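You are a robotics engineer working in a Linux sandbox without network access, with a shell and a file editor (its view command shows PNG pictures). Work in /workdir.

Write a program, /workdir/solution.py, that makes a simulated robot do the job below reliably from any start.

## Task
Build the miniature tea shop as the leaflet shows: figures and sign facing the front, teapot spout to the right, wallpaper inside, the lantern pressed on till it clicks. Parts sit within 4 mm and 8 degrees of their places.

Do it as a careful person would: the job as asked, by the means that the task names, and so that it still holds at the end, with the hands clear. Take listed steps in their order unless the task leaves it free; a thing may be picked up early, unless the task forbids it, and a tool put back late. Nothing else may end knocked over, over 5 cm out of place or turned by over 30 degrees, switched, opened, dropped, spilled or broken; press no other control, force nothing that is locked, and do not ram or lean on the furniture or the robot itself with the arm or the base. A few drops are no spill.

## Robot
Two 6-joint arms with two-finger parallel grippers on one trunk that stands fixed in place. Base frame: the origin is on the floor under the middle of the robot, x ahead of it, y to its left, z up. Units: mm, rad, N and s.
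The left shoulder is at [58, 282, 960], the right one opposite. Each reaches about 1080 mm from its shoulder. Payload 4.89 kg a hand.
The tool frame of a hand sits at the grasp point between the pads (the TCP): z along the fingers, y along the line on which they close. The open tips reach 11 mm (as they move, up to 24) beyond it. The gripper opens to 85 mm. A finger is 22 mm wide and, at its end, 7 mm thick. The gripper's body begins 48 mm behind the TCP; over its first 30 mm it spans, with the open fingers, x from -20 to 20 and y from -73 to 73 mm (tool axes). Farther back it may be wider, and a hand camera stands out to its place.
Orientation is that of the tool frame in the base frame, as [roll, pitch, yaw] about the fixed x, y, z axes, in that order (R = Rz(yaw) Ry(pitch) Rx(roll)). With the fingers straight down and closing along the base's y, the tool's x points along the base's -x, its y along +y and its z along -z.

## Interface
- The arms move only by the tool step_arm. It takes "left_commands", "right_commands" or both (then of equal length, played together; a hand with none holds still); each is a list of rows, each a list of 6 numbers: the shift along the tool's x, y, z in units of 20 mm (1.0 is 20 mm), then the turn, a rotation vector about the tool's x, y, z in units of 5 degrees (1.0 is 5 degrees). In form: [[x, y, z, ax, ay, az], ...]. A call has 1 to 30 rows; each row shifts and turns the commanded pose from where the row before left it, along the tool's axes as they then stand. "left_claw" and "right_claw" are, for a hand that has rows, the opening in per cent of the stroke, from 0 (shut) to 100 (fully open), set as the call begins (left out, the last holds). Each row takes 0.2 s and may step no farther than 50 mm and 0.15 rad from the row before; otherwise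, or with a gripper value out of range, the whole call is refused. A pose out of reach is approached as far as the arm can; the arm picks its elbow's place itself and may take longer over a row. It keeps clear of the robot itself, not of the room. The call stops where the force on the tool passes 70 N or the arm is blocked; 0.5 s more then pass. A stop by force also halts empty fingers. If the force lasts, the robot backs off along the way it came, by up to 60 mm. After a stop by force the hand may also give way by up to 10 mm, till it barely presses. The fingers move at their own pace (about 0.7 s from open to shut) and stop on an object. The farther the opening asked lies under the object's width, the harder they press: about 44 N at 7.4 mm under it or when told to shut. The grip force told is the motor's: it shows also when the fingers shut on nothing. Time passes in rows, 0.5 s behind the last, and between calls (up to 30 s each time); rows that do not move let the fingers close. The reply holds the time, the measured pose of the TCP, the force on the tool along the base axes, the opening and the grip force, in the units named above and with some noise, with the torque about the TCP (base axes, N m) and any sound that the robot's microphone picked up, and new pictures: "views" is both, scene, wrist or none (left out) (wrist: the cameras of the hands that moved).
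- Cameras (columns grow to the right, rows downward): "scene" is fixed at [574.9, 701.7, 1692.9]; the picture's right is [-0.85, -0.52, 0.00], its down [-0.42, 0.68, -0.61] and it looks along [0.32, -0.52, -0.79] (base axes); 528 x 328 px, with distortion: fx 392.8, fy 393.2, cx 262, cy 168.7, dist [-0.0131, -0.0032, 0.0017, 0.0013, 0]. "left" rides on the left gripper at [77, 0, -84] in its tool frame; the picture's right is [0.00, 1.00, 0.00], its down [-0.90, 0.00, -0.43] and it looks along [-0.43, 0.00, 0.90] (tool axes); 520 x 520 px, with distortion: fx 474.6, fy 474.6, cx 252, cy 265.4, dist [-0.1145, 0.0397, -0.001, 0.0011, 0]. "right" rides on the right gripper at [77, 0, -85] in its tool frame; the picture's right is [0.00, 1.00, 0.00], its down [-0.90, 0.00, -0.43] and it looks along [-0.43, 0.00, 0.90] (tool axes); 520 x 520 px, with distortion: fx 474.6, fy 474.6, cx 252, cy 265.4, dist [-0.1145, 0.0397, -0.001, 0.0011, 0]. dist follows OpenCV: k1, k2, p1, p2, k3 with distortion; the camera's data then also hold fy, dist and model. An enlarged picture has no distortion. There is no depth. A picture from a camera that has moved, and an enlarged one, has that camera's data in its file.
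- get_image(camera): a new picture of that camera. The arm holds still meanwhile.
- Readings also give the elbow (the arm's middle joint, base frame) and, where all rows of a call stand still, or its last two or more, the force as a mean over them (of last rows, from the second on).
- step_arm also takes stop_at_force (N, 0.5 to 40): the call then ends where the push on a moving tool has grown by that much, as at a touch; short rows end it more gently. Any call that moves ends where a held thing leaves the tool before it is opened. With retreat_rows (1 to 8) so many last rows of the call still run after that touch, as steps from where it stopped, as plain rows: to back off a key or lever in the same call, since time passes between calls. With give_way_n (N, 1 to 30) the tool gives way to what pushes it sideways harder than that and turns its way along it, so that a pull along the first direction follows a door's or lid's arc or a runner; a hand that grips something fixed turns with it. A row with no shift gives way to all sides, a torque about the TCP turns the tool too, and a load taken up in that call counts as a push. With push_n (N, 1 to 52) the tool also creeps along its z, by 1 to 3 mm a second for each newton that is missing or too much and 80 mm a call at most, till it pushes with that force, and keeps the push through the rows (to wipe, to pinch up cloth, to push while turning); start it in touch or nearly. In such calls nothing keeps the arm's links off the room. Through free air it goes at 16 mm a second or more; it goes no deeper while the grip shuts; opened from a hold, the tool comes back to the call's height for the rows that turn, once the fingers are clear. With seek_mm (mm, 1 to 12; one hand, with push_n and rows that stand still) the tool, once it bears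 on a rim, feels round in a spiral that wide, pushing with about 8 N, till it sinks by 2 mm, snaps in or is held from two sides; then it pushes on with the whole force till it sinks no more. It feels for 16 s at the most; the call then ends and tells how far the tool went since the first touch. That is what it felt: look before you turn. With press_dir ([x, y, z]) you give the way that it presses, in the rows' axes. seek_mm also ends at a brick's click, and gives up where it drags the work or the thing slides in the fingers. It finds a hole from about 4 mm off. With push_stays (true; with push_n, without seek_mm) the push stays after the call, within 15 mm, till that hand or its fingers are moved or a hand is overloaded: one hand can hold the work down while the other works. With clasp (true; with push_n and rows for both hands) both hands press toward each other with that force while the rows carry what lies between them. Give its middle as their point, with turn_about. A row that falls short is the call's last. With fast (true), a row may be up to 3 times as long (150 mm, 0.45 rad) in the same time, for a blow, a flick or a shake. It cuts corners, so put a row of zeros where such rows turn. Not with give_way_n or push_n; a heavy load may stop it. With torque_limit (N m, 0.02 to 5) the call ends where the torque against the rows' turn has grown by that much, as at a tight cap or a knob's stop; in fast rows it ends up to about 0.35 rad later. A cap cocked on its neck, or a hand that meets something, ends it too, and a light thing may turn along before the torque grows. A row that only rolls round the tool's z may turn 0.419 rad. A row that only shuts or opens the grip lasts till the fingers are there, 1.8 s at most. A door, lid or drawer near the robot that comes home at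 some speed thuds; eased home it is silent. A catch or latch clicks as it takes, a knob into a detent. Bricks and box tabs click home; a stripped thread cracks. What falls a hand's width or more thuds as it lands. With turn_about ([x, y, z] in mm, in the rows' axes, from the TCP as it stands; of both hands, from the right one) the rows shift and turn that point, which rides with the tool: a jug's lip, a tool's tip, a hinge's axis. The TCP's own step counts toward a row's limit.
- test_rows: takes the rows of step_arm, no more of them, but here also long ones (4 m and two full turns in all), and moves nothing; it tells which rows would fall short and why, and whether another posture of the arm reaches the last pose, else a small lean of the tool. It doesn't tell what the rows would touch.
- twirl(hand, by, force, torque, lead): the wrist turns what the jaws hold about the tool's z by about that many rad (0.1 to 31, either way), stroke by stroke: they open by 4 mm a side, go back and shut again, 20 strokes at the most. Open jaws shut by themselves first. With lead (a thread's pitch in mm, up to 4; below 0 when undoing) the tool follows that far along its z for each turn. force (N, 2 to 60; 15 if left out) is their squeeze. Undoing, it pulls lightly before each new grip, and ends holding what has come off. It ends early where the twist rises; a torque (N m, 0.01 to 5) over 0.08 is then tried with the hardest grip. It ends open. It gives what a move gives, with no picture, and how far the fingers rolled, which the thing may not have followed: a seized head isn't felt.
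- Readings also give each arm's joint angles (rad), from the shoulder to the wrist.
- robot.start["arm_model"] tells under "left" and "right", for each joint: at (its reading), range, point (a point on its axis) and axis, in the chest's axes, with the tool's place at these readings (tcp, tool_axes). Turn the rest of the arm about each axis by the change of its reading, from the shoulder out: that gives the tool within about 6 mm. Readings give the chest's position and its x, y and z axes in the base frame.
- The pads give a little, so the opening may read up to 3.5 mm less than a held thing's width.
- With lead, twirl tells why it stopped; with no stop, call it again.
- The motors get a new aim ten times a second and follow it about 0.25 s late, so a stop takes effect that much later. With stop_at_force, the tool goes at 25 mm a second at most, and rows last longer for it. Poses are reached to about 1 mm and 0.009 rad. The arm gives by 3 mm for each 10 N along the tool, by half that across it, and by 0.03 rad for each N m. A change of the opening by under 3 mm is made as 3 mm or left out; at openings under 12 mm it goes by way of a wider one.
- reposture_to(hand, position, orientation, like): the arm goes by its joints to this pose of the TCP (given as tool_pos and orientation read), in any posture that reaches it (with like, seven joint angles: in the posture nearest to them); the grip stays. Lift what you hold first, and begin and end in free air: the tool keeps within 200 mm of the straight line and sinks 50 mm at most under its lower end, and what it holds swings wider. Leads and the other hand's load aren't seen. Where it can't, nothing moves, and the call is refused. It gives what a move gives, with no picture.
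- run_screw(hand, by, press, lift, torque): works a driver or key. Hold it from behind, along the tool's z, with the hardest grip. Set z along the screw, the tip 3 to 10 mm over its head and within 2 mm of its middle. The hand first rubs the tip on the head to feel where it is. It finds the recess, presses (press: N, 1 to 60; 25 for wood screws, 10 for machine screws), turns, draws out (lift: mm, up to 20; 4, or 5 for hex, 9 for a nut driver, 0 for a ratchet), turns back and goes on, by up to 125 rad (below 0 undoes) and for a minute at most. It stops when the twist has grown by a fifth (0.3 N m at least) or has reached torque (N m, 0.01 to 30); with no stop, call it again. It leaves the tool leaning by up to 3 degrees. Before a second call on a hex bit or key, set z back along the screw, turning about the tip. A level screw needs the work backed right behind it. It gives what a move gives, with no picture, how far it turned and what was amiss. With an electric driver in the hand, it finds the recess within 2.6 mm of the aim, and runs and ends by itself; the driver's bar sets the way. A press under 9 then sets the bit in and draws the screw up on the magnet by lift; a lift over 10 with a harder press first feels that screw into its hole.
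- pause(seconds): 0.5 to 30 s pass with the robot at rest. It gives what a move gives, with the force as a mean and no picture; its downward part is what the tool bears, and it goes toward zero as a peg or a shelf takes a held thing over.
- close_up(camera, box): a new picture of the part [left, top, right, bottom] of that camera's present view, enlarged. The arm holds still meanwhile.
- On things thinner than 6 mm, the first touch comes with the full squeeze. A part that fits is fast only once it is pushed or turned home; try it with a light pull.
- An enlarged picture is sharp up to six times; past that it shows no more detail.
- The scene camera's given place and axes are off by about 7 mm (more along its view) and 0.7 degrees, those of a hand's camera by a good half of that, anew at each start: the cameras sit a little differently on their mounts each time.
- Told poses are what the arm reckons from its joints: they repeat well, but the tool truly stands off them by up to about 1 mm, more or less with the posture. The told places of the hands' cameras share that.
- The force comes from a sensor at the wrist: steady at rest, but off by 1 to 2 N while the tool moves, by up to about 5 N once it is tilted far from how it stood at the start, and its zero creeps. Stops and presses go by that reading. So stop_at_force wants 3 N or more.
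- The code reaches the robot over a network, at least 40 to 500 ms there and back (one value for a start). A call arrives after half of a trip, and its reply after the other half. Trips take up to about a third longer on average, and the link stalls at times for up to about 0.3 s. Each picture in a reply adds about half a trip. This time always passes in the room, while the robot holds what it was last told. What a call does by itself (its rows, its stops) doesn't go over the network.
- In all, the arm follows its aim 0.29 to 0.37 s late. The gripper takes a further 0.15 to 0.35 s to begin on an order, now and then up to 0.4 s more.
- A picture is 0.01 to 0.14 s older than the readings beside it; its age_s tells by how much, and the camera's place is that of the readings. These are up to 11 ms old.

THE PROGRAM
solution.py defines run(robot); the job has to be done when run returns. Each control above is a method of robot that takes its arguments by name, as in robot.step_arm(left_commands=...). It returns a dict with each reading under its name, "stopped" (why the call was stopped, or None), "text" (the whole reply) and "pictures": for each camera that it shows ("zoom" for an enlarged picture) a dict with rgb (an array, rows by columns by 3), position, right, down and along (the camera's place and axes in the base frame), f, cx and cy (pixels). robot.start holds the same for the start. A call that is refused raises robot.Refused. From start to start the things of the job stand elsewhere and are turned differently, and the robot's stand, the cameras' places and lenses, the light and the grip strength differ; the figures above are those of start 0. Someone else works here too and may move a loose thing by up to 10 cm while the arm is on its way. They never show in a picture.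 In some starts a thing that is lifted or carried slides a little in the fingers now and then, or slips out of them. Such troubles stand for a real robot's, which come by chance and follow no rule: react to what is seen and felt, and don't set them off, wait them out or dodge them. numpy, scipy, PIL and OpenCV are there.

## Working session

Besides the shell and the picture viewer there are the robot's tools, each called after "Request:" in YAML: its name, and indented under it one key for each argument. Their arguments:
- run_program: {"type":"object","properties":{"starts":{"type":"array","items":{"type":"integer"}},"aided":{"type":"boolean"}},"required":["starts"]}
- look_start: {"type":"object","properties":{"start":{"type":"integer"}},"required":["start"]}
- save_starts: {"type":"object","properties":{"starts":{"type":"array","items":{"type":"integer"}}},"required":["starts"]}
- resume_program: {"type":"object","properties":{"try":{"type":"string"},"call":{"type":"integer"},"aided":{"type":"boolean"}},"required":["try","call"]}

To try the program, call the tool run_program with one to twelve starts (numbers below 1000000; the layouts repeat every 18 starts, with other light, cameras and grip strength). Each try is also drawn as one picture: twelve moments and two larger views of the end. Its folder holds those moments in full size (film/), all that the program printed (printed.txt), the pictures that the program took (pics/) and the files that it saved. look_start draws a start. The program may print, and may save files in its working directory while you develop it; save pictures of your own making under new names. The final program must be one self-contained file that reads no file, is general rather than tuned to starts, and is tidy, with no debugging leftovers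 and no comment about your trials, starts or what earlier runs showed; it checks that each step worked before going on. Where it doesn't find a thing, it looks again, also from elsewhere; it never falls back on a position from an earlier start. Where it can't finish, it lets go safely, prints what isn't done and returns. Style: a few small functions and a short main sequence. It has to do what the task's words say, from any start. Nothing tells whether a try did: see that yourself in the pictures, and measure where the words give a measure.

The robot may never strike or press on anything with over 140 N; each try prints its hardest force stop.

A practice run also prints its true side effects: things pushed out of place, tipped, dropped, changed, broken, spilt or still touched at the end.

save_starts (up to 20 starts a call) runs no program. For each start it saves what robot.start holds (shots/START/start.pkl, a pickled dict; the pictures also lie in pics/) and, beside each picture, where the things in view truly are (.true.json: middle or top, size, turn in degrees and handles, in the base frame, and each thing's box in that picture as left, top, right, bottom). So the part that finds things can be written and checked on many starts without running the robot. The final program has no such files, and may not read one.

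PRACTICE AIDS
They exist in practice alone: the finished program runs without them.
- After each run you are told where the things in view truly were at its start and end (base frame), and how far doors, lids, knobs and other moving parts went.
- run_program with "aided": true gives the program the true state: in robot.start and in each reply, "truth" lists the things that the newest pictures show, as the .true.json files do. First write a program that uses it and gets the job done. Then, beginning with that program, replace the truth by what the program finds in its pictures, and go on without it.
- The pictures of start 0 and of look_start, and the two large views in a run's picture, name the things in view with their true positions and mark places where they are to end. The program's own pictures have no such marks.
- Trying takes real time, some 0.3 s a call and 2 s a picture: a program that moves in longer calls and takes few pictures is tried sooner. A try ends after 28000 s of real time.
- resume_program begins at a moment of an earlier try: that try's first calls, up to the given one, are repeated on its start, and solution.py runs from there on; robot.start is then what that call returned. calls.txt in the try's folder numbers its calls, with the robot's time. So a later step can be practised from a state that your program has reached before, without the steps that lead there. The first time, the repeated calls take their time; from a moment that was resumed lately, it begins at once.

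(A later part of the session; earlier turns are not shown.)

```bash
cd /workdir && cat src/00_head.py src/10_models.py
```

```text
"""Builds the miniature tea shop in the leaflet's order.

Every thing is a small model of coloured convex pieces, fitted to the edges in the hand cameras' pictures.
A planner picks the hand and the grip for each part from the arms' reach and the room around the fingers.
Units are mm and degrees; a place is a 4 x 4 matrix; a thing's front is its -y side.
"""
from contextlib import suppress
from dataclasses import dataclass
from functools import lru_cache
from itertools import permutations, product

import cv2
import numpy as np
from scipy.ndimage import gaussian_filter1d
from scipy.optimize import least_squares
from scipy.spatial import ConvexHull
from scipy.spatial.transform import Rotation

TABLE = 740.0


class Trouble(Exception):
    """A step did not work."""


class Blocked(Trouble):
    """An arm stopped short without touching anything, as it does when the other arm is in its way."""


# ---------------------------------------------------------------- geometry

def place(x=0.0, y=0.0, z=0.0, yaw=0.0, pitch=0.0, roll=0.0):
    (ca, cb, cc), (sa, sb, sc) = (f(np.radians([yaw, pitch, roll])) for f in (np.cos, np.sin))
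    return np.array([[ca * cb, ca * sb * sc - sa * cc, ca * sb * cc + sa * sc, x],
                     [sa * cb, sa * sb * sc + ca * cc, sa * sb * cc - ca * sc, y],
                     [-sb, cb * sc, cb * cc, z], [0, 0, 0, 1]])


def twist(six):
    """The place given by a shift and a rotation vector."""
    matrix = np.eye(4)
    matrix[:3, :3] = Rotation.from_rotvec(six[3:], degrees=True).as_matrix()
    matrix[:3, 3] = six[:3]
    return matrix


def untwist(matrix):
    return np.r_[matrix[:3, 3], Rotation.from_matrix(matrix[:3, :3]).as_rotvec(degrees=True)]


def inv(matrix):
    return np.linalg.inv(matrix)


def apply(matrix, points):
    return np.asarray(points) @ matrix[:3, :3].T + matrix[:3, 3]


def raised(matrix, height):
    return place(z=height) @ matrix


def backed(tool, height):
    """A tool's place drawn back as steeply as it can go along its pads."""
    return place(*height * ((0, 0, 1) - tool[2, 1] * tool[:3, 1])) @ tool


def yaw_of(matrix):
    return np.degrees(np.arctan2(matrix[1, 0], matrix[0, 0]))


def upright(matrix, z):
    return place(*matrix[:2, 3], z, yaw_of(matrix))


def lean_of(matrix):
    return np.degrees(np.arccos(np.clip(matrix[2, 2], -1, 1)))


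def wrap(angle, period=360):
    return (angle + period / 2) % period - period / 2


# ---------------------------------------------------------------- models of the things

COLOURS = dict(  # as they show where the table shows as given
    table=(110, 92, 78), white=(235, 234, 224), grey=(208, 204, 186), dim=(105, 98, 88), wood=(182, 153, 120),
    oak=(160, 130, 98), peg=(130, 97, 66), dark=(62, 48, 36), red=(160, 58, 56), maroon=(92, 35, 31),
    clay=(174, 103, 69), rust=(105, 64, 44), green=(78, 125, 76), leaf=(62, 99, 55), purple=(107, 81, 129),
    orange=(184, 108, 47), teal=(78, 138, 137), sky=(116, 160, 177), blue=(72, 94, 101), shelf=(42, 58, 61),
    yellow=(190, 165, 60), gold=(115, 82, 32), black=(50, 48, 47), pink=(140, 108, 112), cream=(214, 203, 178),
    beige=(135, 128, 108), cocoa=(80, 58, 48), mint=(130, 152, 125), panel=(90, 70, 48))


@dataclass
class Piece:
    """A convex body, or with a normal a flat patch on the body listed before it; vague if only its colour counts."""
    colour: str
    points: np.ndarray
    normal: tuple = None
    vague: bool = False


def ring(radius, z, x=0.0, y=0.0, count=32):
    angles = np.arange(count) * 2 * np.pi / count
    return np.c_[x + radius * np.cos(angles), y + radius * np.sin(angles), np.full(count, z)]


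def lathe(colour, *profile, x=0.0, y=0.0, top=None):
    """A turned body from (radius, height) pairs; top is the colour of its level top, if that shows."""
    body = [Piece(colour, np.vstack([ring(r, z, x, y) for r, z in profile]))]
    return body + ([Piece(top, ring(*profile[-1], x, y), (0, 0, 1))] if top else [])


def ball(colour, x, y, z, *radii):
    """A ball with one radius, or with one along each axis."""
    count = 32 if radii[0] > 10 else 12
    unit = np.vstack([ring(np.cos(a), np.sin(a), count=count) for a in np.radians(np.arange(-82.5, 90, 15))])
    return [Piece(colour, unit * radii + (x, y, z))]


def patch(colour, xs, ys, zs, normal, vague=False):
    return [Piece(colour, np.array(list(product(xs, ys, zs)), float), normal, vague)]


def block(colour, xs, ys, zs, top=None):
    return patch(colour, xs, ys, zs, None) + (patch(top, xs, ys, zs[1:], (0, 0, 1)) if top else [])


def rod(colour, start, end, radius):
    return [Piece(colour, np.vstack([ball(colour, *p, radius)[0].points[::3] for p in (start, end)]))]


def peg(x, y, z, top, colour='peg'):
    return lathe(colour, (4, z), (4, top - 2.2), (2.5, top), x=x, y=y)


def tab(colour, x, y, half, z, top, bevel=1.5):
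    return [Piece(colour, np.array([(x + i * (half - cut), y + j * (4 - cut), h) for i in (-1, 1) for j in (-1, 1)
                                    for cut, h in ((0, z), (0, top - 2.2), (bevel, top))]))]


def figure(colour):
    pieces = lathe(colour, (13, 0), (14.6, 5), (15.3, 9), (12.5, 18), (9, 25)) + ball('beige', 0, -13, 13.5, 7, 4, 9)
    for side in (-1, 1):
        pieces += rod(colour, (side * 11.3, -2.3, 20), (side * 15.5, -5, 12.4), 3.4)
    return pieces


def round_head(colour):
    return (ball(colour, 0, 0, 38.4, 18.2, 18.2, 16.3) + ball('white', 0, -17.6, 34.8, 3.8, 1.5, 1.5)
            + ball('black', 0, -19.4, 36, 1.5) + ball('black', -7.3, -16.8, 42, 1.8))


def wall(paper, half):
    front = (0, -1, 0)
    return (block('beige', (-half, half), (-4, 4), (0, 126), 'cream')
            + patch('panel', (1 - half, half - 1), (-4,), (15, 49.5), front)
            + patch(paper, (1 - half, half - 1), (-4,), (49.5, 125.5), front))


def floor_pieces():
    up = (0, 0, 1)
    pieces = block('dark', (-140, 140), (-95, 95), (-22, 0), 'wood')
    pieces += patch('white', (-118, 118), (-90, 74), (0,), up)
    xs, ys = np.linspace(-118, 118, 13), np.linspace(74, -90, 9)
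    for i, j in product(range(12), range(8)):
        if (i + j) % 2 == 0:
            pieces += patch('grey', xs[i:i + 2], ys[j:j + 2], (0,), up)
    pieces += patch('dark', (-130.3, 130.3), (77.7, 86.3), (0,), up)
    for side in (-1, 1):
        pieces += patch('dark', (side * 121.7, side * 130.3), (7.7, 76.3), (0,), up)
    for x, y in ((-108, -60), (-62, -60), (-16, -60), (52, -64), (112, -64), (0, 52), (80, 54)):
        pieces += peg(x, y, 0, 9)
    return pieces + tab('peg', -78, 55, 12, 0, 9) + tab('peg', 0, 6, 20, 0, 9)


def awning_pieces():
    up = (0, 0, 1)
    pieces = block('maroon', (-138, 138), (-26, 26), (0, 10), 'red')
    for side in (-1, 1):
        for x in (38, 66, 94):
            pieces += patch('white', (side * x, side * (x + 14)), (-26.4, 26.4), (10.3,), up)
            for y in (-1, 1):
                pieces += patch('dim', (side * x, side * (x + 14)), (y * 26.4,), (0, 10.3), (0, y, 0))
        pieces += patch('dark', (side * 121, side * 131), (-11, 11), (10,), up)
    return pieces + patch('dark', (-30.4, 30.4), (-2.8, 2.8), (10,), up)


def dresser_pieces():
    pieces = block('blue', (-26, 26), (-12, 12), (0, 73), 'sky')
    for zs, cups in (((50, 70), ('gold', 'pink')), ((26, 48), ('rust', 'maroon'))):
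        pieces += patch('shelf', (-23.5, 23.5), (-12,), zs, (0, -1, 0))
        for colour, xs in zip(cups, ((-18, -9), (9, 18))):
            pieces += patch(colour, xs, (-12,), (zs[1] - 13, zs[1]), (0, -1, 0), vague=True)
    return pieces


def counter_pieces():
    pieces = block('pink', (-55, 55), (-14, 14), (0, 28)) + block('panel', (-58, 58), (-16, 16), (28, 31), 'wood')
    return pieces + peg(-38, 0, 31, 40) + peg(38, 0, 31, 40)


def frog_pieces():
    pieces = figure('green') + ball('green', 0, 0, 37.2, 18.9, 16.7, 11.1)
    for side in (-1, 1):
        pieces += (ball('green', side * 9.9, -4, 50.5, 6.2) + ball('white', side * 9.5, -9.4, 51.3, 3.8)
                   + ball('black', side * 9.5, -11.9, 51.8, 1.6) + ball('green', side * 10.3, -9.8, 2.5, 6, 5.8, 1.5))
    return pieces


MODELS = {
    'floor': floor_pieces(),
    'rack': (block('dark', (-140, 140), (-80, 80), (-22, 0), 'oak')
             + patch('dark', (-130.5, 130.5), (55.5, 64.5), (0,), (0, 0, 1))),
    'urn': lathe('gold', (15, 0), (15, 40), (11, 46), (2.5, 48)) + lathe('gold', (2.5, 48), (4, 54)),
    'cat': (figure('orange') + round_head('orange') + rod('teal', (4, -12.5, 22), (6.9, -16, 11), 2.4)
            + lathe('orange', (7.4, 48), (0.7, 60.6), x=-10.2) + lathe('orange', (7.4, 48), (0.7, 60.6), x=10.2)),
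    'dresser': dresser_pieces(),
    'counter': counter_pieces(),
    'cake': (lathe('cocoa', (13, 0), (13, 7.5)) + lathe('beige', (13.1, 7.5), (13.1, 9)) +
             lathe('cocoa', (13, 9), (13, 17)) + lathe('beige', (13, 17), (13, 18.3), top='cream')
             + ball('red', 0, 0, 21, 3.4)),
    'teapot': (lathe('teal', (10.5, 0), (12, 11), (10.7, 17), (6, 21), (2, 22)) + lathe('teal', (2, 22), (3, 26))
               + rod('teal', (-11, 0, 16), (-17.3, 0, 15.5), 1.4) + rod('teal', (-17.5, 0, 15), (-17.5, 0, 7), 1.4)
               + rod('teal', (-11, 0, 6), (-17.3, 0, 6.5), 1.4)
               + rod('teal', (11, 0, 8), (15.5, 0, 12.5), 1.7) + rod('teal', (15.5, 0, 12.5), (18, 0, 19.5), 1.7)),
    'stool': lathe('maroon', (13, 0), (13, 16.5), (12, 18), top='red') + peg(0, 0, 18, 27),
    'table': (lathe('dim', (14, 0), (14, 10), (6, 14)) + lathe('dim', (6, 14), (5, 28))
              + lathe('dim', (22, 28), (22, 36), top='white')),
    'rabbit': (figure('purple') + round_head('purple') + ball('black', 7.3, -16.8, 42, 1.8)
               + ball('purple', -7.2, 0, 60.2, 4.5, 4.5, 10.6) + ball('cocoa', 7.2, 0, 60.2, 4.5, 4.5, 10.6)),
    'frog': frog_pieces(),
    'lamp post': (lathe('black', (14, 0), (14, 10), (6, 15)) + lathe('black', (6, 15), (5.3, 63))
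                  + lathe('black', (5.3, 63), (8.3, 66)) + peg(0, 0, 66, 75, 'black')),
    'plant pot': (lathe('rust', (12, 0), (14.3, 18)) + lathe('rust', (16, 18), (16, 22), top='clay')
                  + peg(0, 0, 22, 41, 'rust')),
    'lantern': (lathe('yellow', (9, 0), (13, 5), (14, 11), (12.7, 19), (8, 25))
                + lathe('black', (8, 25), (8, 28))),
    'bush': lathe('leaf', (14, 0), (17, 5), (17, 9), (16, 20), (9.5, 34), (3, 44)),
    'long wall': wall('mint', 130) + patch('black', (-21, 21), (-4,), (82, 113), (0, -1, 0)),
    'short wall': (wall('pink', 34) + [Piece('cocoa', ring(20, 0)[:, [0, 2, 1]] + (0, -4, 87.5), (0, -1, 0)),
                                       Piece('sky', ring(17, 0)[:, [0, 2, 1]] + (0, -4, 87.5), (0, -1, 0))]
                   + tab('cream', 0, 0, 10, 126, 136, 2.2)),
    'awning': awning_pieces(),
    'sign': (block('cocoa', (-30, 30), (-2.5, 2.5), (0, 12))
             + block('cocoa', (-45, 45), (-2.5, 2.5), (12, 44), 'rust')
             + patch('teal', (-42.3, -17), (-2.5,), (14, 42.3), (0, -1, 0))
             + patch('dim', (-17, 42.3), (-2.5,), (14, 42.3), (0, -1, 0))),
}

RACK_SLOT = 12.0  # how deep the walls and the sign stand in the rack
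RACKED = [('long wall', 0, 60), ('short wall', -70, 0), ('short wall', 70, 0), ('sign', 0, -60)]
SUNK = {kind: [Piece(p.colour, np.maximum(p.points, (-np.inf, -np.inf, RACK_SLOT)), p.normal) for p in MODELS[kind]]
        for kind, _, _ in RACKED}
MODELS['full rack'] = MODELS['rack'] + [Piece(p.colour, p.points + (x, y, -RACK_SLOT), p.normal)
                                        for kind, x, y in RACKED for p in SUNK[kind]]
FOOT = {'floor': -22, 'rack': -22, 'full rack': -22}  # where the origin is not at the foot
SYMMETRY = {kind: 0 for kind in MODELS}  # the least turn that leaves a thing as it was
SYMMETRY.update({kind: 360 for kind in ('floor', 'rack', 'full rack', 'cat', 'dresser', 'teapot', 'rabbit', 'frog',
                                        'long wall', 'short wall', 'sign')}, counter=180, awning=180)
TOPS = {  # what shows from above: colours, height, and radius or half length and half width
    'floor': (('white', 'grey', 'wood'), 22, 140, 95), 'rack': (('oak',), 22, 140, 80),
    'full rack': (('cream',), 136, 130, 4), 'long wall': (('cream',), 136, 130, 4),
    'short wall': (('cream',), 136, 34, 4), 'sign': (('rust',), 54, 45, 3),
    'awning': (('red', 'white'), 10, 138, 26), 'counter': (('wood',), 31, 58, 16), 'dresser': (('sky',), 73, 26, 12),
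    'urn': (('gold', 'yellow'), 30, 16), 'cat': (('orange',), 36, 18), 'cake': (('cream',), 18, 13),
    'teapot': (('teal',), 12, 12), 'stool': (('red', 'maroon'), 16, 13), 'table': (('white',), 36, 22),
    'rabbit': (('purple',), 36, 18), 'frog': (('green',), 34, 18), 'lamp post': (('black',), 10, 14),
    'plant pot': (('clay',), 22, 16), 'lantern': (('yellow', 'black'), 14, 14), 'bush': (('leaf',), 15, 17)}


@lru_cache(None)
def corners_of(kind):
    points = np.vstack([piece.points for piece in MODELS[kind]])
    return points[ConvexHull(points).vertices]


def middle_of(kind):
    return (corners_of(kind).min(0) + corners_of(kind).max(0)) / 2


@dataclass(eq=False)
class Thing:
    """local is its place in the room, or on the base that it stands in.

    While that is not known it is None, and clue may tell near which point the thing was lost.
    """
    kind: str
    local: np.ndarray = None
    base: 'Thing' = None
    clue: np.ndarray = None

    @property
    def known(self):
        return self.local is not None and (not self.base or self.base.known)

    @property
    def at(self):
        return self.base.at @ self.local if self.base else self.local

    @at.setter
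    def at(self, at):
        self.local = inv(self.base.at) @ at if self.base else at

    @property
    def pieces(self):
        return SUNK[self.kind] if self.base and self.kind in SUNK else MODELS[self.kind]

    @property
    def middle(self):
        return apply(self.at, middle_of(self.kind))

    @property
    def fallen(self):
        """Whether it is known to be anywhere but in a base or upright on the table."""
        standing = (0, 0, 1, TABLE - FOOT.get(self.kind, 0))
        return self.known and not self.base and not np.allclose(self.at[2], standing, atol=0.01)

    def lose(self, clue=None):
        self.local, self.base, self.clue = None, None, clue
```

```bash
cd /workdir && cat src/20_vision.py src/25_search.py src/27_hunt.py
```

```text
# ---------------------------------------------------------------- vision

SIDE = 580  # of a straightened picture, px
AREA, CELL = ((560, 1180), (-700, 760)), 3.0  # the part of the table that is searched, and the search grid
CONVINCING, PLAUSIBLE = 0.25, 0.14  # the least merit of a fit that finds a thing, and of one that confirms it


def tone(rgb):
    """Two hues and the brightness, as logarithms, so that light and colour cast only add to them."""
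    logs = np.log(np.asarray(rgb, np.float32) + 8)
    return logs @ np.float32([[1, 0, 0.13], [-1, -1, 0.13], [0, 1, 0.13]])


TONES = {name: tone(rgb) for name, rgb in COLOURS.items()}


def tip_reach(opening):
    """How far the finger tips stand beyond the TCP."""
    return np.sqrt(57 ** 2 - (opening / 2 - 5) ** 2) - 32.5


def finger_pieces(opening):
    half, tip = opening / 2, tip_reach(opening)
    pieces = []
    for side in (-1, 1):
        pieces += block('black', (-11, 11), (side * half, side * (half + 7.5)), (tip - 60, tip))
        pieces += block('black', (-8, 8), (side * half, side * (half + 14)), (tip - 60, tip - 5))
        pieces += block('black', (-15, 15), (side * half, side * (half + 33)), (tip - 60, tip - 40))
    return pieces


class Eye:
    """What is learnt about a hand's camera: how it sits on its mount, and its colour cast."""

    def __init__(self):
        self.mount, self.cast = np.eye(4), np.zeros(3, np.float32)


class View:
    """A hand camera's picture without its distortion, with the places of the camera and the fingers."""

    def __init__(self, picture, eye, tool, opening):
        self.f = picture['f']
        lens = np.array([[self.f, 0, picture['cx']], [0, picture['fy'], picture['cy']], [0, 0, 1]])
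        ideal = np.array([[self.f, 0, SIDE / 2], [0, self.f, SIDE / 2], [0, 0, 1]])
        u, v = cv2.initUndistortRectifyMap(lens, np.array(picture['dist'], float), None, ideal, (SIDE, SIDE),
                                           cv2.CV_32FC1)
        height, width = picture['rgb'].shape[:2]
        self.rgb = cv2.remap(picture['rgb'].astype(np.float32), u, v, cv2.INTER_LINEAR)
        self.shown = (u > 1) & (v > 1) & (u < width - 2) & (v < height - 2)
        self.raw_tones = tone(cv2.GaussianBlur(self.rgb, (0, 0), 0.8))
        self.told = np.eye(4)
        self.told[:3] = np.c_[picture['right'], picture['down'], picture['along'], picture['position']]
        self.eye, self.tool, self.fingers = eye, tool, finger_pieces(opening)

    @property
    def camera(self):
        return self.told @ self.eye.mount

    def project(self, points, camera=None):
        camera = self.camera if camera is None else camera
        local = (np.asarray(points) - camera[:3, 3]) @ camera[:3, :3]
        return local[..., :2] / np.maximum(local[..., 2:], 1e-3) * self.f + SIDE / 2, local[..., 2]


def in_front(points, camera):
    """The corners of a box or a patch, cut off where it reaches round behind the camera."""
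    depth = (points - camera[:3, 3]) @ camera[:3, 2] - 40
    ahead = depth > 0
    a, b = points[ahead, None], points[None, ~ahead]
    part = depth[ahead, None] / (depth[ahead, None] - depth[None, ~ahead])
    return np.vstack([points[ahead], (a + part[..., None] * (b - a)).reshape(-1, 3)])


def outlines(view, pieces, at, layer=0):
    """For each piece in view: its rank in painting, its outline in the picture and in space, and its tone."""
    camera = view.camera
    eye, result, rank, top = camera[:3, 3], [], (layer, 0), np.inf
    for piece in pieces:
        points = apply(at, piece.points)
        if piece.normal is None:
            distances = np.linalg.norm(points - eye, axis=1)
            own = (layer, -(distances.max() if len(points) == 8 else distances.mean()))  # boxes bear other pieces
            rank, top = max(own, rank) if points[:, 2].min() > top - 2 else own, points[:, 2].max()
        elif at[:3, :3] @ piece.normal @ (eye - points[0]) <= 0:
            continue
        pixels, depth = view.project(points, camera)
        if len(points) <= 8 and depth.min() < 40 < depth.max():
            points = in_front(points, camera)
            pixels, depth = view.project(points, camera)
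        if depth.min() > 10 and (pixels.max(0) > 0).all() and (pixels.min(0) < SIDE).all():
            hull = cv2.convexHull(pixels.astype(np.float32), returnPoints=False)[:, 0]
            result.append((rank, pixels[hull], points[hull], depth[hull], TONES[piece.colour]))
    return result


def scenery(view, things, behind=False):
    """Outlines of the fingers and of the things; behind tells that the fingers hide nothing that is sought."""
    result = outlines(view, view.fingers, view.tool, -1 if behind else 1)
    for thing in things:
        result += outlines(view, thing.pieces, thing.at)
    return result


def sights_of(views, things, behind=False):
    return [(view, scenery(view, things, behind)) for view in views]


def paint(shapes):
    """A picture that holds the number of the foremost shape, or -1 for the table; and the tones by number."""
    labels = np.full((SIDE, SIDE), -1, np.int32)
    for i in sorted(range(len(shapes)), key=lambda i: shapes[i][0]):
        cv2.fillConvexPoly(labels, np.round(np.clip(shapes[i][1], -2e4, 2e4) * 16).astype(np.int32), i, shift=4)
    return labels, np.array([shape[4] for shape in shapes] + [TONES['table']])


def edge_marks(view, own, others):
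    """Points on the visible edges of the own shapes, the edges' normals and the steps in tone across them."""
    labels, tones = paint(own + others)
    labels[~view.shown] = -2
    ends = [np.vstack([np.roll(np.c_[s[1], s[2], s[3], np.full(len(s[3]), i)], shift, 0) for i, s in enumerate(own)])
            for shift in (0, -1)]
    along = ends[1][:, :2] - ends[0][:, :2]
    length = np.linalg.norm(along, axis=1) + 1e-9
    run = np.cumsum(length)
    spots = np.arange(1, run[-1], max(2.5, run[-1] / 2500))
    edge = np.searchsorted(run, spots)
    a, b, part = ends[0][edge], ends[1][edge], ((run[edge] - spots) / length[edge])[:, None]
    pixels = a[:, :2] * part + b[:, :2] * (1 - part)
    near = part / a[:, 5:6] / (part / a[:, 5:6] + (1 - part) / b[:, 5:6])
    points = a[:, 2:5] * near + b[:, 2:5] * (1 - near)
    normals = along[edge, ::-1] * (1, -1) / length[edge, None]
    inner, outer = (labels[tuple(np.clip(np.round(pixels + k * normals), 0, SIDE - 1).astype(int).T[::-1])]
                    for k in (-1.2, 2))
    steps = tones[inner] - tones[outer]
    keep = ((inner == a[:, 6]) & (outer > -2) & (np.linalg.norm(steps, axis=1) > 0.05)
            & (np.abs(pixels - SIDE / 2) < SIDE / 2 - 3).all(1))
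    return points[keep], pixels[keep], normals[keep], steps[keep]


def edge_offsets(view, pixels, normals, steps, reach):
    """How far along each normal the picture has an edge of the expected kind; nan where it has none."""
    offsets = np.arange(-reach - 3, reach + 4)
    lines = pixels[:, None] + offsets[:, None] * normals[:, None]
    across = (normals[:, ::-1] * (1, -1))[:, None]
    rgb = sum(cv2.remap(view.rgb, (lines + k * across).astype(np.float32), None, cv2.INTER_LINEAR)
              for k in (-1, 0, 1)) / 3
    slope = np.linalg.norm(gaussian_filter1d(rgb, 0.9, axis=1, order=1, mode='nearest'), axis=2)
    tones = tone(rgb)
    seen = tones[:, 1:-5] - tones[:, 5:-1]
    size = np.linalg.norm(steps, axis=1)[:, None]
    agreement = np.einsum('nkc,nc->nk', seen, steps) / size
    likeness = agreement / (np.linalg.norm(seen, axis=2) + 1e-6)
    before, here, after = slope[:, 2:-4], slope[:, 3:-3], slope[:, 4:-2]
    good = (here >= before) & (here > after) & (here > 1.2) & (likeness > 0.5) & (agreement > 0.2 * size)
    merit = good * np.minimum(agreement / size, 1) * likeness * np.exp(-0.7 * (offsets[3:-3] / reach) ** 2)
    best = (np.arange(len(pixels)), merit.argmax(1))
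    fine = 0.5 * (before - after)[best] / np.minimum((before - 2 * here + after)[best], -1e-6)
    return np.where(merit[best] > 0, offsets[3:-3][best[1]] + fine, np.nan)


def match_edges(view, pieces, at, others, reach):
    """Model points, normals and the picture's edge points that belong to them; and how many were sought."""
    own = outlines(view, [piece for piece in pieces if not piece.vague], at)
    marks = edge_marks(view, own, others) if own else [[]]
    if not len(marks[0]):
        return np.zeros((0, 3)), np.zeros((0, 2)), np.zeros((0, 2)), 0
    points, pixels, normals, steps = marks
    offsets = edge_offsets(view, pixels, normals, steps, reach)
    hit = ~np.isnan(offsets)
    return apply(inv(at), points[hit]), normals[hit], (pixels + offsets[:, None] * normals)[hit], len(hit)


def misses(view, matches, at, camera=None):
    points, normals, found, _ = matches
    return ((view.project(apply(at, points), camera)[0] - found) * normals).sum(1)


def fit(sights, pieces, at, freedom, pivot=None):
    """Moves a model onto the edges in the sights, pairs of a view and the other outlines in it.

    freedom tells how far it is likely to be off along and about the axes of pivot.
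    Returns the place, the share of the model's edges that were found, and their number.
    """
    pivot, freedom = at if pivot is None else pivot, np.asarray(freedom, float)
    rest, change = inv(pivot) @ at, np.zeros(6)
    for reach in (11, 6, 3, 2):
        matches = [match_edges(view, pieces, pivot @ twist(change) @ rest, others, reach) for view, others in sights]

        def errors(six):
            moved = pivot @ twist(six) @ rest
            return np.concatenate([misses(view, m, moved) for (view, _), m in zip(sights, matches)])

        error = errors(change)
        slopes = np.array([(errors(change + 0.01 * unit) - error) / 0.01 for unit in np.eye(6)]).T * freedom
        scaled, start = np.zeros(6), change / np.maximum(freedom, 1e-9)
        for width in np.array([1, 0.6, 0.4, 0.3, 0.25, 0.25]) * reach:
            weights = 0.25 / (width ** 2 + (error + slopes @ scaled) ** 2) ** 2 * width ** 2
            scaled = -np.linalg.solve(slopes.T * weights @ slopes + np.eye(6), slopes.T * weights @ error + start)
        change = change + scaled * freedom
    found = int((np.abs(errors(change)) < 1.2).sum())
    return pivot @ twist(change) @ rest, found / max(sum(m[3] for m in matches), 1), found


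def colour_share(sights, pieces, at):
    """The share of a model's visible pixels that have about the expected colour."""
    agreement = [np.zeros(1)]
    for view, others in sights:
        own = outlines(view, pieces, at)
        labels, tones = paint(own + others)
        mine = (labels >= 0) & (labels < len(own)) & view.shown
        expected = tones[labels[mine]]
        play = 0.12 + 0.4 * np.linalg.norm(expected - TONES['table'], axis=1)
        agreement.append(np.exp(-((view.raw_tones[mine] - view.eye.cast - expected) ** 2).sum(1) / play ** 2))
    return np.concatenate(agreement).mean()


@dataclass
class Fit:
    """Where a model fits, how well (0 to 1), and on how many edge points."""
    at: np.ndarray
    merit: float
    count: int


def fit_upright(sights, thing, at, play=10.0):
    """Fits a thing that may have been shifted and turned, but neither raised nor tilted."""
    turn = 0 if SYMMETRY[thing.kind] == 0 else 1.5 * play
    at, share, count = fit(sights, thing.pieces, at, (play, play, 0, 0, 0, turn), upright(at, at[2, 3]))
    colours = 0.5 if thing.fallen else colour_share(sights, thing.pieces, at)  # they differ with the light on a face
    return Fit(at, share * colours * min(count / 25, 1), count)


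def table_map(sights, colours, height):
    """The table from above at this height: positive where the colours show, negative where the table does."""
    grid = np.array([[CELL, 0, AREA[0][0]], [0, CELL, AREA[1][0]], [0, 0, TABLE + height], [0, 0, 1]])
    size = tuple(int((high - low) / CELL) for low, high in AREA)
    total = 0
    for view, others in sights:
        tones = view.raw_tones - view.eye.cast
        width = np.clip(0.6 * np.linalg.norm(TONES[colours[0]] - TONES['table']), 0.1, 0.3)
        likeness = [np.exp(-((tones - TONES[name]) ** 2).sum(2) / width ** 2) for name in ('table', *colours)]
        clear = cv2.erode((view.shown & (paint(others)[0] < 0)).astype(np.float32), np.ones((15, 15)))
        lens = np.array([[view.f, 0, SIDE / 2], [0, view.f, SIDE / 2], [0, 0, 1]])
        total += cv2.warpPerspective(np.dstack([(np.max(likeness[1:], 0) - likeness[0]) * clear, clear]),
                                     lens @ inv(view.camera)[:3] @ grid, size,
                                     flags=cv2.INTER_LINEAR | cv2.WARP_INVERSE_MAP)
    return total[..., 0] / np.maximum(total[..., 1], 1)


def candidates(sights, kind, count):
    """The likeliest places of a kind of thing, by the colour and the outline of its top."""
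    colours, height, *half = TOPS[kind]
    evidence = table_map(sights, colours, height)
    rim = 6 + half[0] / 15
    span = int((np.hypot(half[0], half[-1]) + rim) / CELL) + 2
    x, y = np.meshgrid(*[np.arange(-span, span + 1) * CELL] * 2)
    yaws, scores = np.arange(0, 180, 250 / half[0]) if len(half) == 2 else [0], []
    for yaw in yaws:
        c, s = np.cos(np.radians(yaw)), np.sin(np.radians(yaw))
        outside = (np.maximum(abs(c * x + s * y) - half[0], abs(c * y - s * x) - half[1]) if len(half) == 2
                   else np.hypot(x, y) - half[0])
        inner, outer = outside < 0, (outside >= 0) & (outside < rim)
        scores.append(cv2.filter2D(evidence, -1, inner / inner.sum() - 0.7 * outer / outer.sum(),
                                   borderType=cv2.BORDER_CONSTANT))
    best, which, places = np.max(scores, 0), np.argmax(scores, 0), []
    for _ in range(count):
        row, column = np.unravel_index(best.argmax(), best.shape)
        places.append(place(AREA[0][0] + column * CELL, AREA[1][0] + row * CELL, TABLE - FOOT.get(kind, 0),
                            yaws[which[row, column]]))
        cv2.circle(best, (int(column), int(row)), int(max(half[-1] / 2, 25) / CELL), -9, -1)
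    return places


def best_of(fits):
    return max(fits, key=lambda found: found.merit * found.count)


def fit_any_way_round(sights, thing, *places):
    """The best fit at these places, over the ways in which the thing may be turned."""
    oblong = len(TOPS[thing.kind]) == 4
    turns = [0] if SYMMETRY[thing.kind] < 360 else range(0, 360, 180 if oblong else 30)
    back = 60 if thing.kind == 'full rack' else 0  # a full rack is spotted by its long wall
    return best_of(fit_upright(sights, thing, at @ place(yaw=turn) @ place(shift, -back))
                   for at, turn, shift in product(places, turns, (0, -12, 12) if oblong else (0,)))


def detect(views, sought, known):
    """Seeks things on the table among the known ones, and gives each that it finds its place."""
    sights, fits, kinds = sights_of(views, known), [], [thing.kind for thing in sought]
    for kind in sorted(set(kinds)):
        for at in candidates(sights, kind, 2 + kinds.count(kind)):
            fits.append((kind, fit_any_way_round(sights, Thing(kind), at)))
    for kind, found in sorted(fits, key=lambda entry: -entry[1].merit):
        taken = any(np.linalg.norm((thing.at - found.at)[:2, 3]) < 20 for thing in known + sought if thing.known)
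        waiting = [thing for thing in sought if thing.kind == kind and not thing.known]
        if found.merit > CONVINCING and waiting and not taken:
            waiting[0].at = found.at


def spot_floor(views):
    """The floor's place in the one view that shows it best, since the views may still disagree; or None."""
    found = best_of(fit_any_way_round([sight], Thing('floor'), *candidates([sight], 'floor', 2))
                    for sight in sights_of(views, []))
    return found.at if found.merit > CONVINCING else None


def learn_cast(eye, views):
    """The table fills most of these views, and its colour is known."""
    eye.cast = np.median(np.vstack([view.raw_tones[view.shown][::7] for view in views]), 0) - TONES['table']


def learn_mount(eye, views, floor, offsets=(0,)):
    """Finds how the camera sits from views of the chequered floor, which may show off by the offsets.

    Returns the floor's place.
    """
    pieces, matched = MODELS['floor'], []
    starts = [floor @ place(x, y) for x, y in product(offsets, repeat=2)]
    for view in views:
        sights = sights_of([view], [])
        at, share, _ = max((fit(sights, pieces, start, (8, 8, 5, 1, 1, 2)) for start in starts), key=lambda f: f[2])
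        if share > 0.6:
            matched.append((view, match_edges(view, pieces, at, sights[0][1], 2)))
    if len(matched) < 3:
        raise Trouble('the floor does not show well enough to check the camera')

    def errors(values):
        at = floor @ place(*values[6:9], values[9])
        return np.concatenate([misses(view, m, at, view.told @ twist(values[:6])) for view, m in matched]
                              + [values[:9] / (1, 1, 1, 0.2, 0.2, 0.2, 99, 99, 0.05)])

    values = least_squares(errors, least_squares(errors, np.zeros(10)).x, loss='soft_l1', f_scale=0.4).x
    eye.mount = twist(values[:6])
    return floor @ place(*values[6:8], 0, values[9])


# ---------------------------------------------------------------- finding what has fallen

@lru_cache(None)
def skin(kind, count):
    """Points spread over a model's surface, their normals, the names of their colours, and the area of each."""
    hulls = [(piece.colour, ConvexHull(piece.points)) for piece in MODELS[kind] if not piece.normal]
    corners = np.vstack([hull.points[hull.simplices] for _, hull in hulls])
    areas = np.cumsum(np.linalg.norm(np.cross(*(corners[:, 1:] - corners[:, :1]).transpose(1, 0, 2)), axis=1))
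    chosen = np.searchsorted(areas, (np.arange(count) + 0.5) * areas[-1] / count)
    points = np.einsum('nk,nkc->nc', np.random.default_rng(0).dirichlet((1, 1, 1), count), corners[chosen])
    normals = np.vstack([hull.equations[:, :3] for _, hull in hulls])[chosen]
    colours = np.array([colour for colour, hull in hulls for _ in hull.simplices], object)[chosen]
    for piece in (piece for piece in MODELS[kind] if piece.normal):
        inside = (points > piece.points.min(0) - 0.6) & (points < piece.points.max(0) + 0.6)
        colours[inside.all(1) & (normals @ piece.normal > 0.9)] = piece.colour
    return points, normals, colours, areas[-1] / count / 2


def novelty(view, known, colours):
    """For each colour a picture: positive where it shows unexpectedly, negative where bare ground shows."""
    def likeness(tones, hue, shade):
        return np.exp(-(((smooth - tones) / (hue, hue, shade)) ** 2).sum(2))

    smooth = cv2.medianBlur(view.raw_tones, 5)
    labels, tones = paint(scenery(view, known))
    ground = paint(outlines(view, patch('table', (600, 1060), AREA[1], (TABLE,), (0, 0, 1)), place()))[0] >= 0
    wanted, expected = view.shown & (ground | (labels >= 0)), tones[labels]
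    for same in [wanted & (expected[..., 2] == value) for value in np.unique(expected[wanted, 2])]:
        expected[same] = np.median(smooth[same], 0)
    odd = cv2.morphologyEx(1 - likeness(expected, 0.045, 0.5), cv2.MORPH_OPEN, np.ones((5, 5)))
    bare = paint(scenery(view, [thing for thing in known if thing.kind not in FOOT]))[0] < 0
    return wanted * np.array([odd * likeness(TONES[colour] + view.eye.cast, 0.25, 0.5) * (0.4 + 0.6 * bare)
                              - 1.5 * (1 - odd) * bare for colour in colours])


def likely_places(views, kind, known, area):
    """Places in an area, turned any way, at which a kind of thing would explain what is new in the views."""
    random, middle, terrain = np.random.default_rng(0), middle_of(kind), Terrain(known)
    points, normals, colours, _ = skin(kind, 130)
    names, layer = np.unique(colours, return_inverse=True)
    maps, points = [novelty(view, known, names) for view in views], points - middle

    def scores(turns, centres):
        spots, facing = (np.float32(v @ turns.as_matrix().transpose(0, 2, 1)) for v in (points, normals))
        centres[:, 2] = np.maximum(centres[:, 2], TABLE - spots[..., 2].min(1))
        spots += centres[:, None]
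        total = -((terrain.heights(spots)[0] - spots[..., 2]) / 12).clip(0, 1).sum(1)
        for view, evidence in zip(views, maps):
            toward = view.camera[:3, 3] - centres
            weights = (facing @ np.float32(toward / np.linalg.norm(toward, axis=1)[:, None])[..., None])[..., 0]
            u, v = view.project(spots)[0].clip(0, SIDE - 1).astype(int).transpose(2, 0, 1)
            total += (evidence[layer, v, u] * weights.clip(0)).sum(1)
        return total

    turns = Rotation.random(30000, random)
    centres = random.uniform(*np.vstack([area, (TABLE - 60, TABLE + 160)]).T, (30000, 3))
    best = np.argsort(-scores(turns, centres))
    for spread in np.geomspace(25, 1.5, 14):
        top = np.abs(turns[best].as_matrix()[:, 2]).argmax(1)
        best = np.concatenate([best[top == axis][:int(6 + 4 * spread)] for axis in range(3)])
        changes = random.normal(0, spread, (len(best), 40, 6)) * random.uniform(0.2, 1, (len(best), 40, 1))
        changes[:, 0] = 0
        parents, changes = np.repeat(best, 40), changes.reshape(-1, 6)
        turns = Rotation.from_rotvec(1.5 * changes[:, 3:], degrees=True) * turns[parents]
        centres = centres[parents] + changes[:, :3]
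        merits = scores(turns, centres).reshape(-1, 40)
        best = (merits.argmax(1) + 40 * np.arange(len(merits)))[np.argsort(-merits.max(1))]
    return [twist(np.r_[centres[i], turns[i].as_rotvec(degrees=True)]) @ place(*-middle) for i in best]


def fit_fallen(views, kind, known, area):
    """The best fit in an area for a thing that may lie or lean in any way."""
    sights, middle, starts = sights_of(views, known), place(*middle_of(kind)), []
    for at in likely_places(views, kind, known, area):
        for flip in (place(), place(yaw=180), place(pitch=180), place(roll=180)):
            start = at @ middle @ flip
            if len(starts) < 32 and all(np.linalg.norm(untwist(inv(other) @ start)) > 10 for other in starts):
                starts.append(start)
    return best_of(fit_freely(sights, kind, start @ inv(middle), 8) for start in starts)


def fit_freely(sights, kind, at, play):
    turn = 0 if SYMMETRY[kind] == 0 else play
    at, share, count = fit(sights, MODELS[kind], at, (play,) * 5 + (turn,), at @ place(*middle_of(kind)))
    return Fit(at, 0.5 * share * min(count / 25, 1), count)
```

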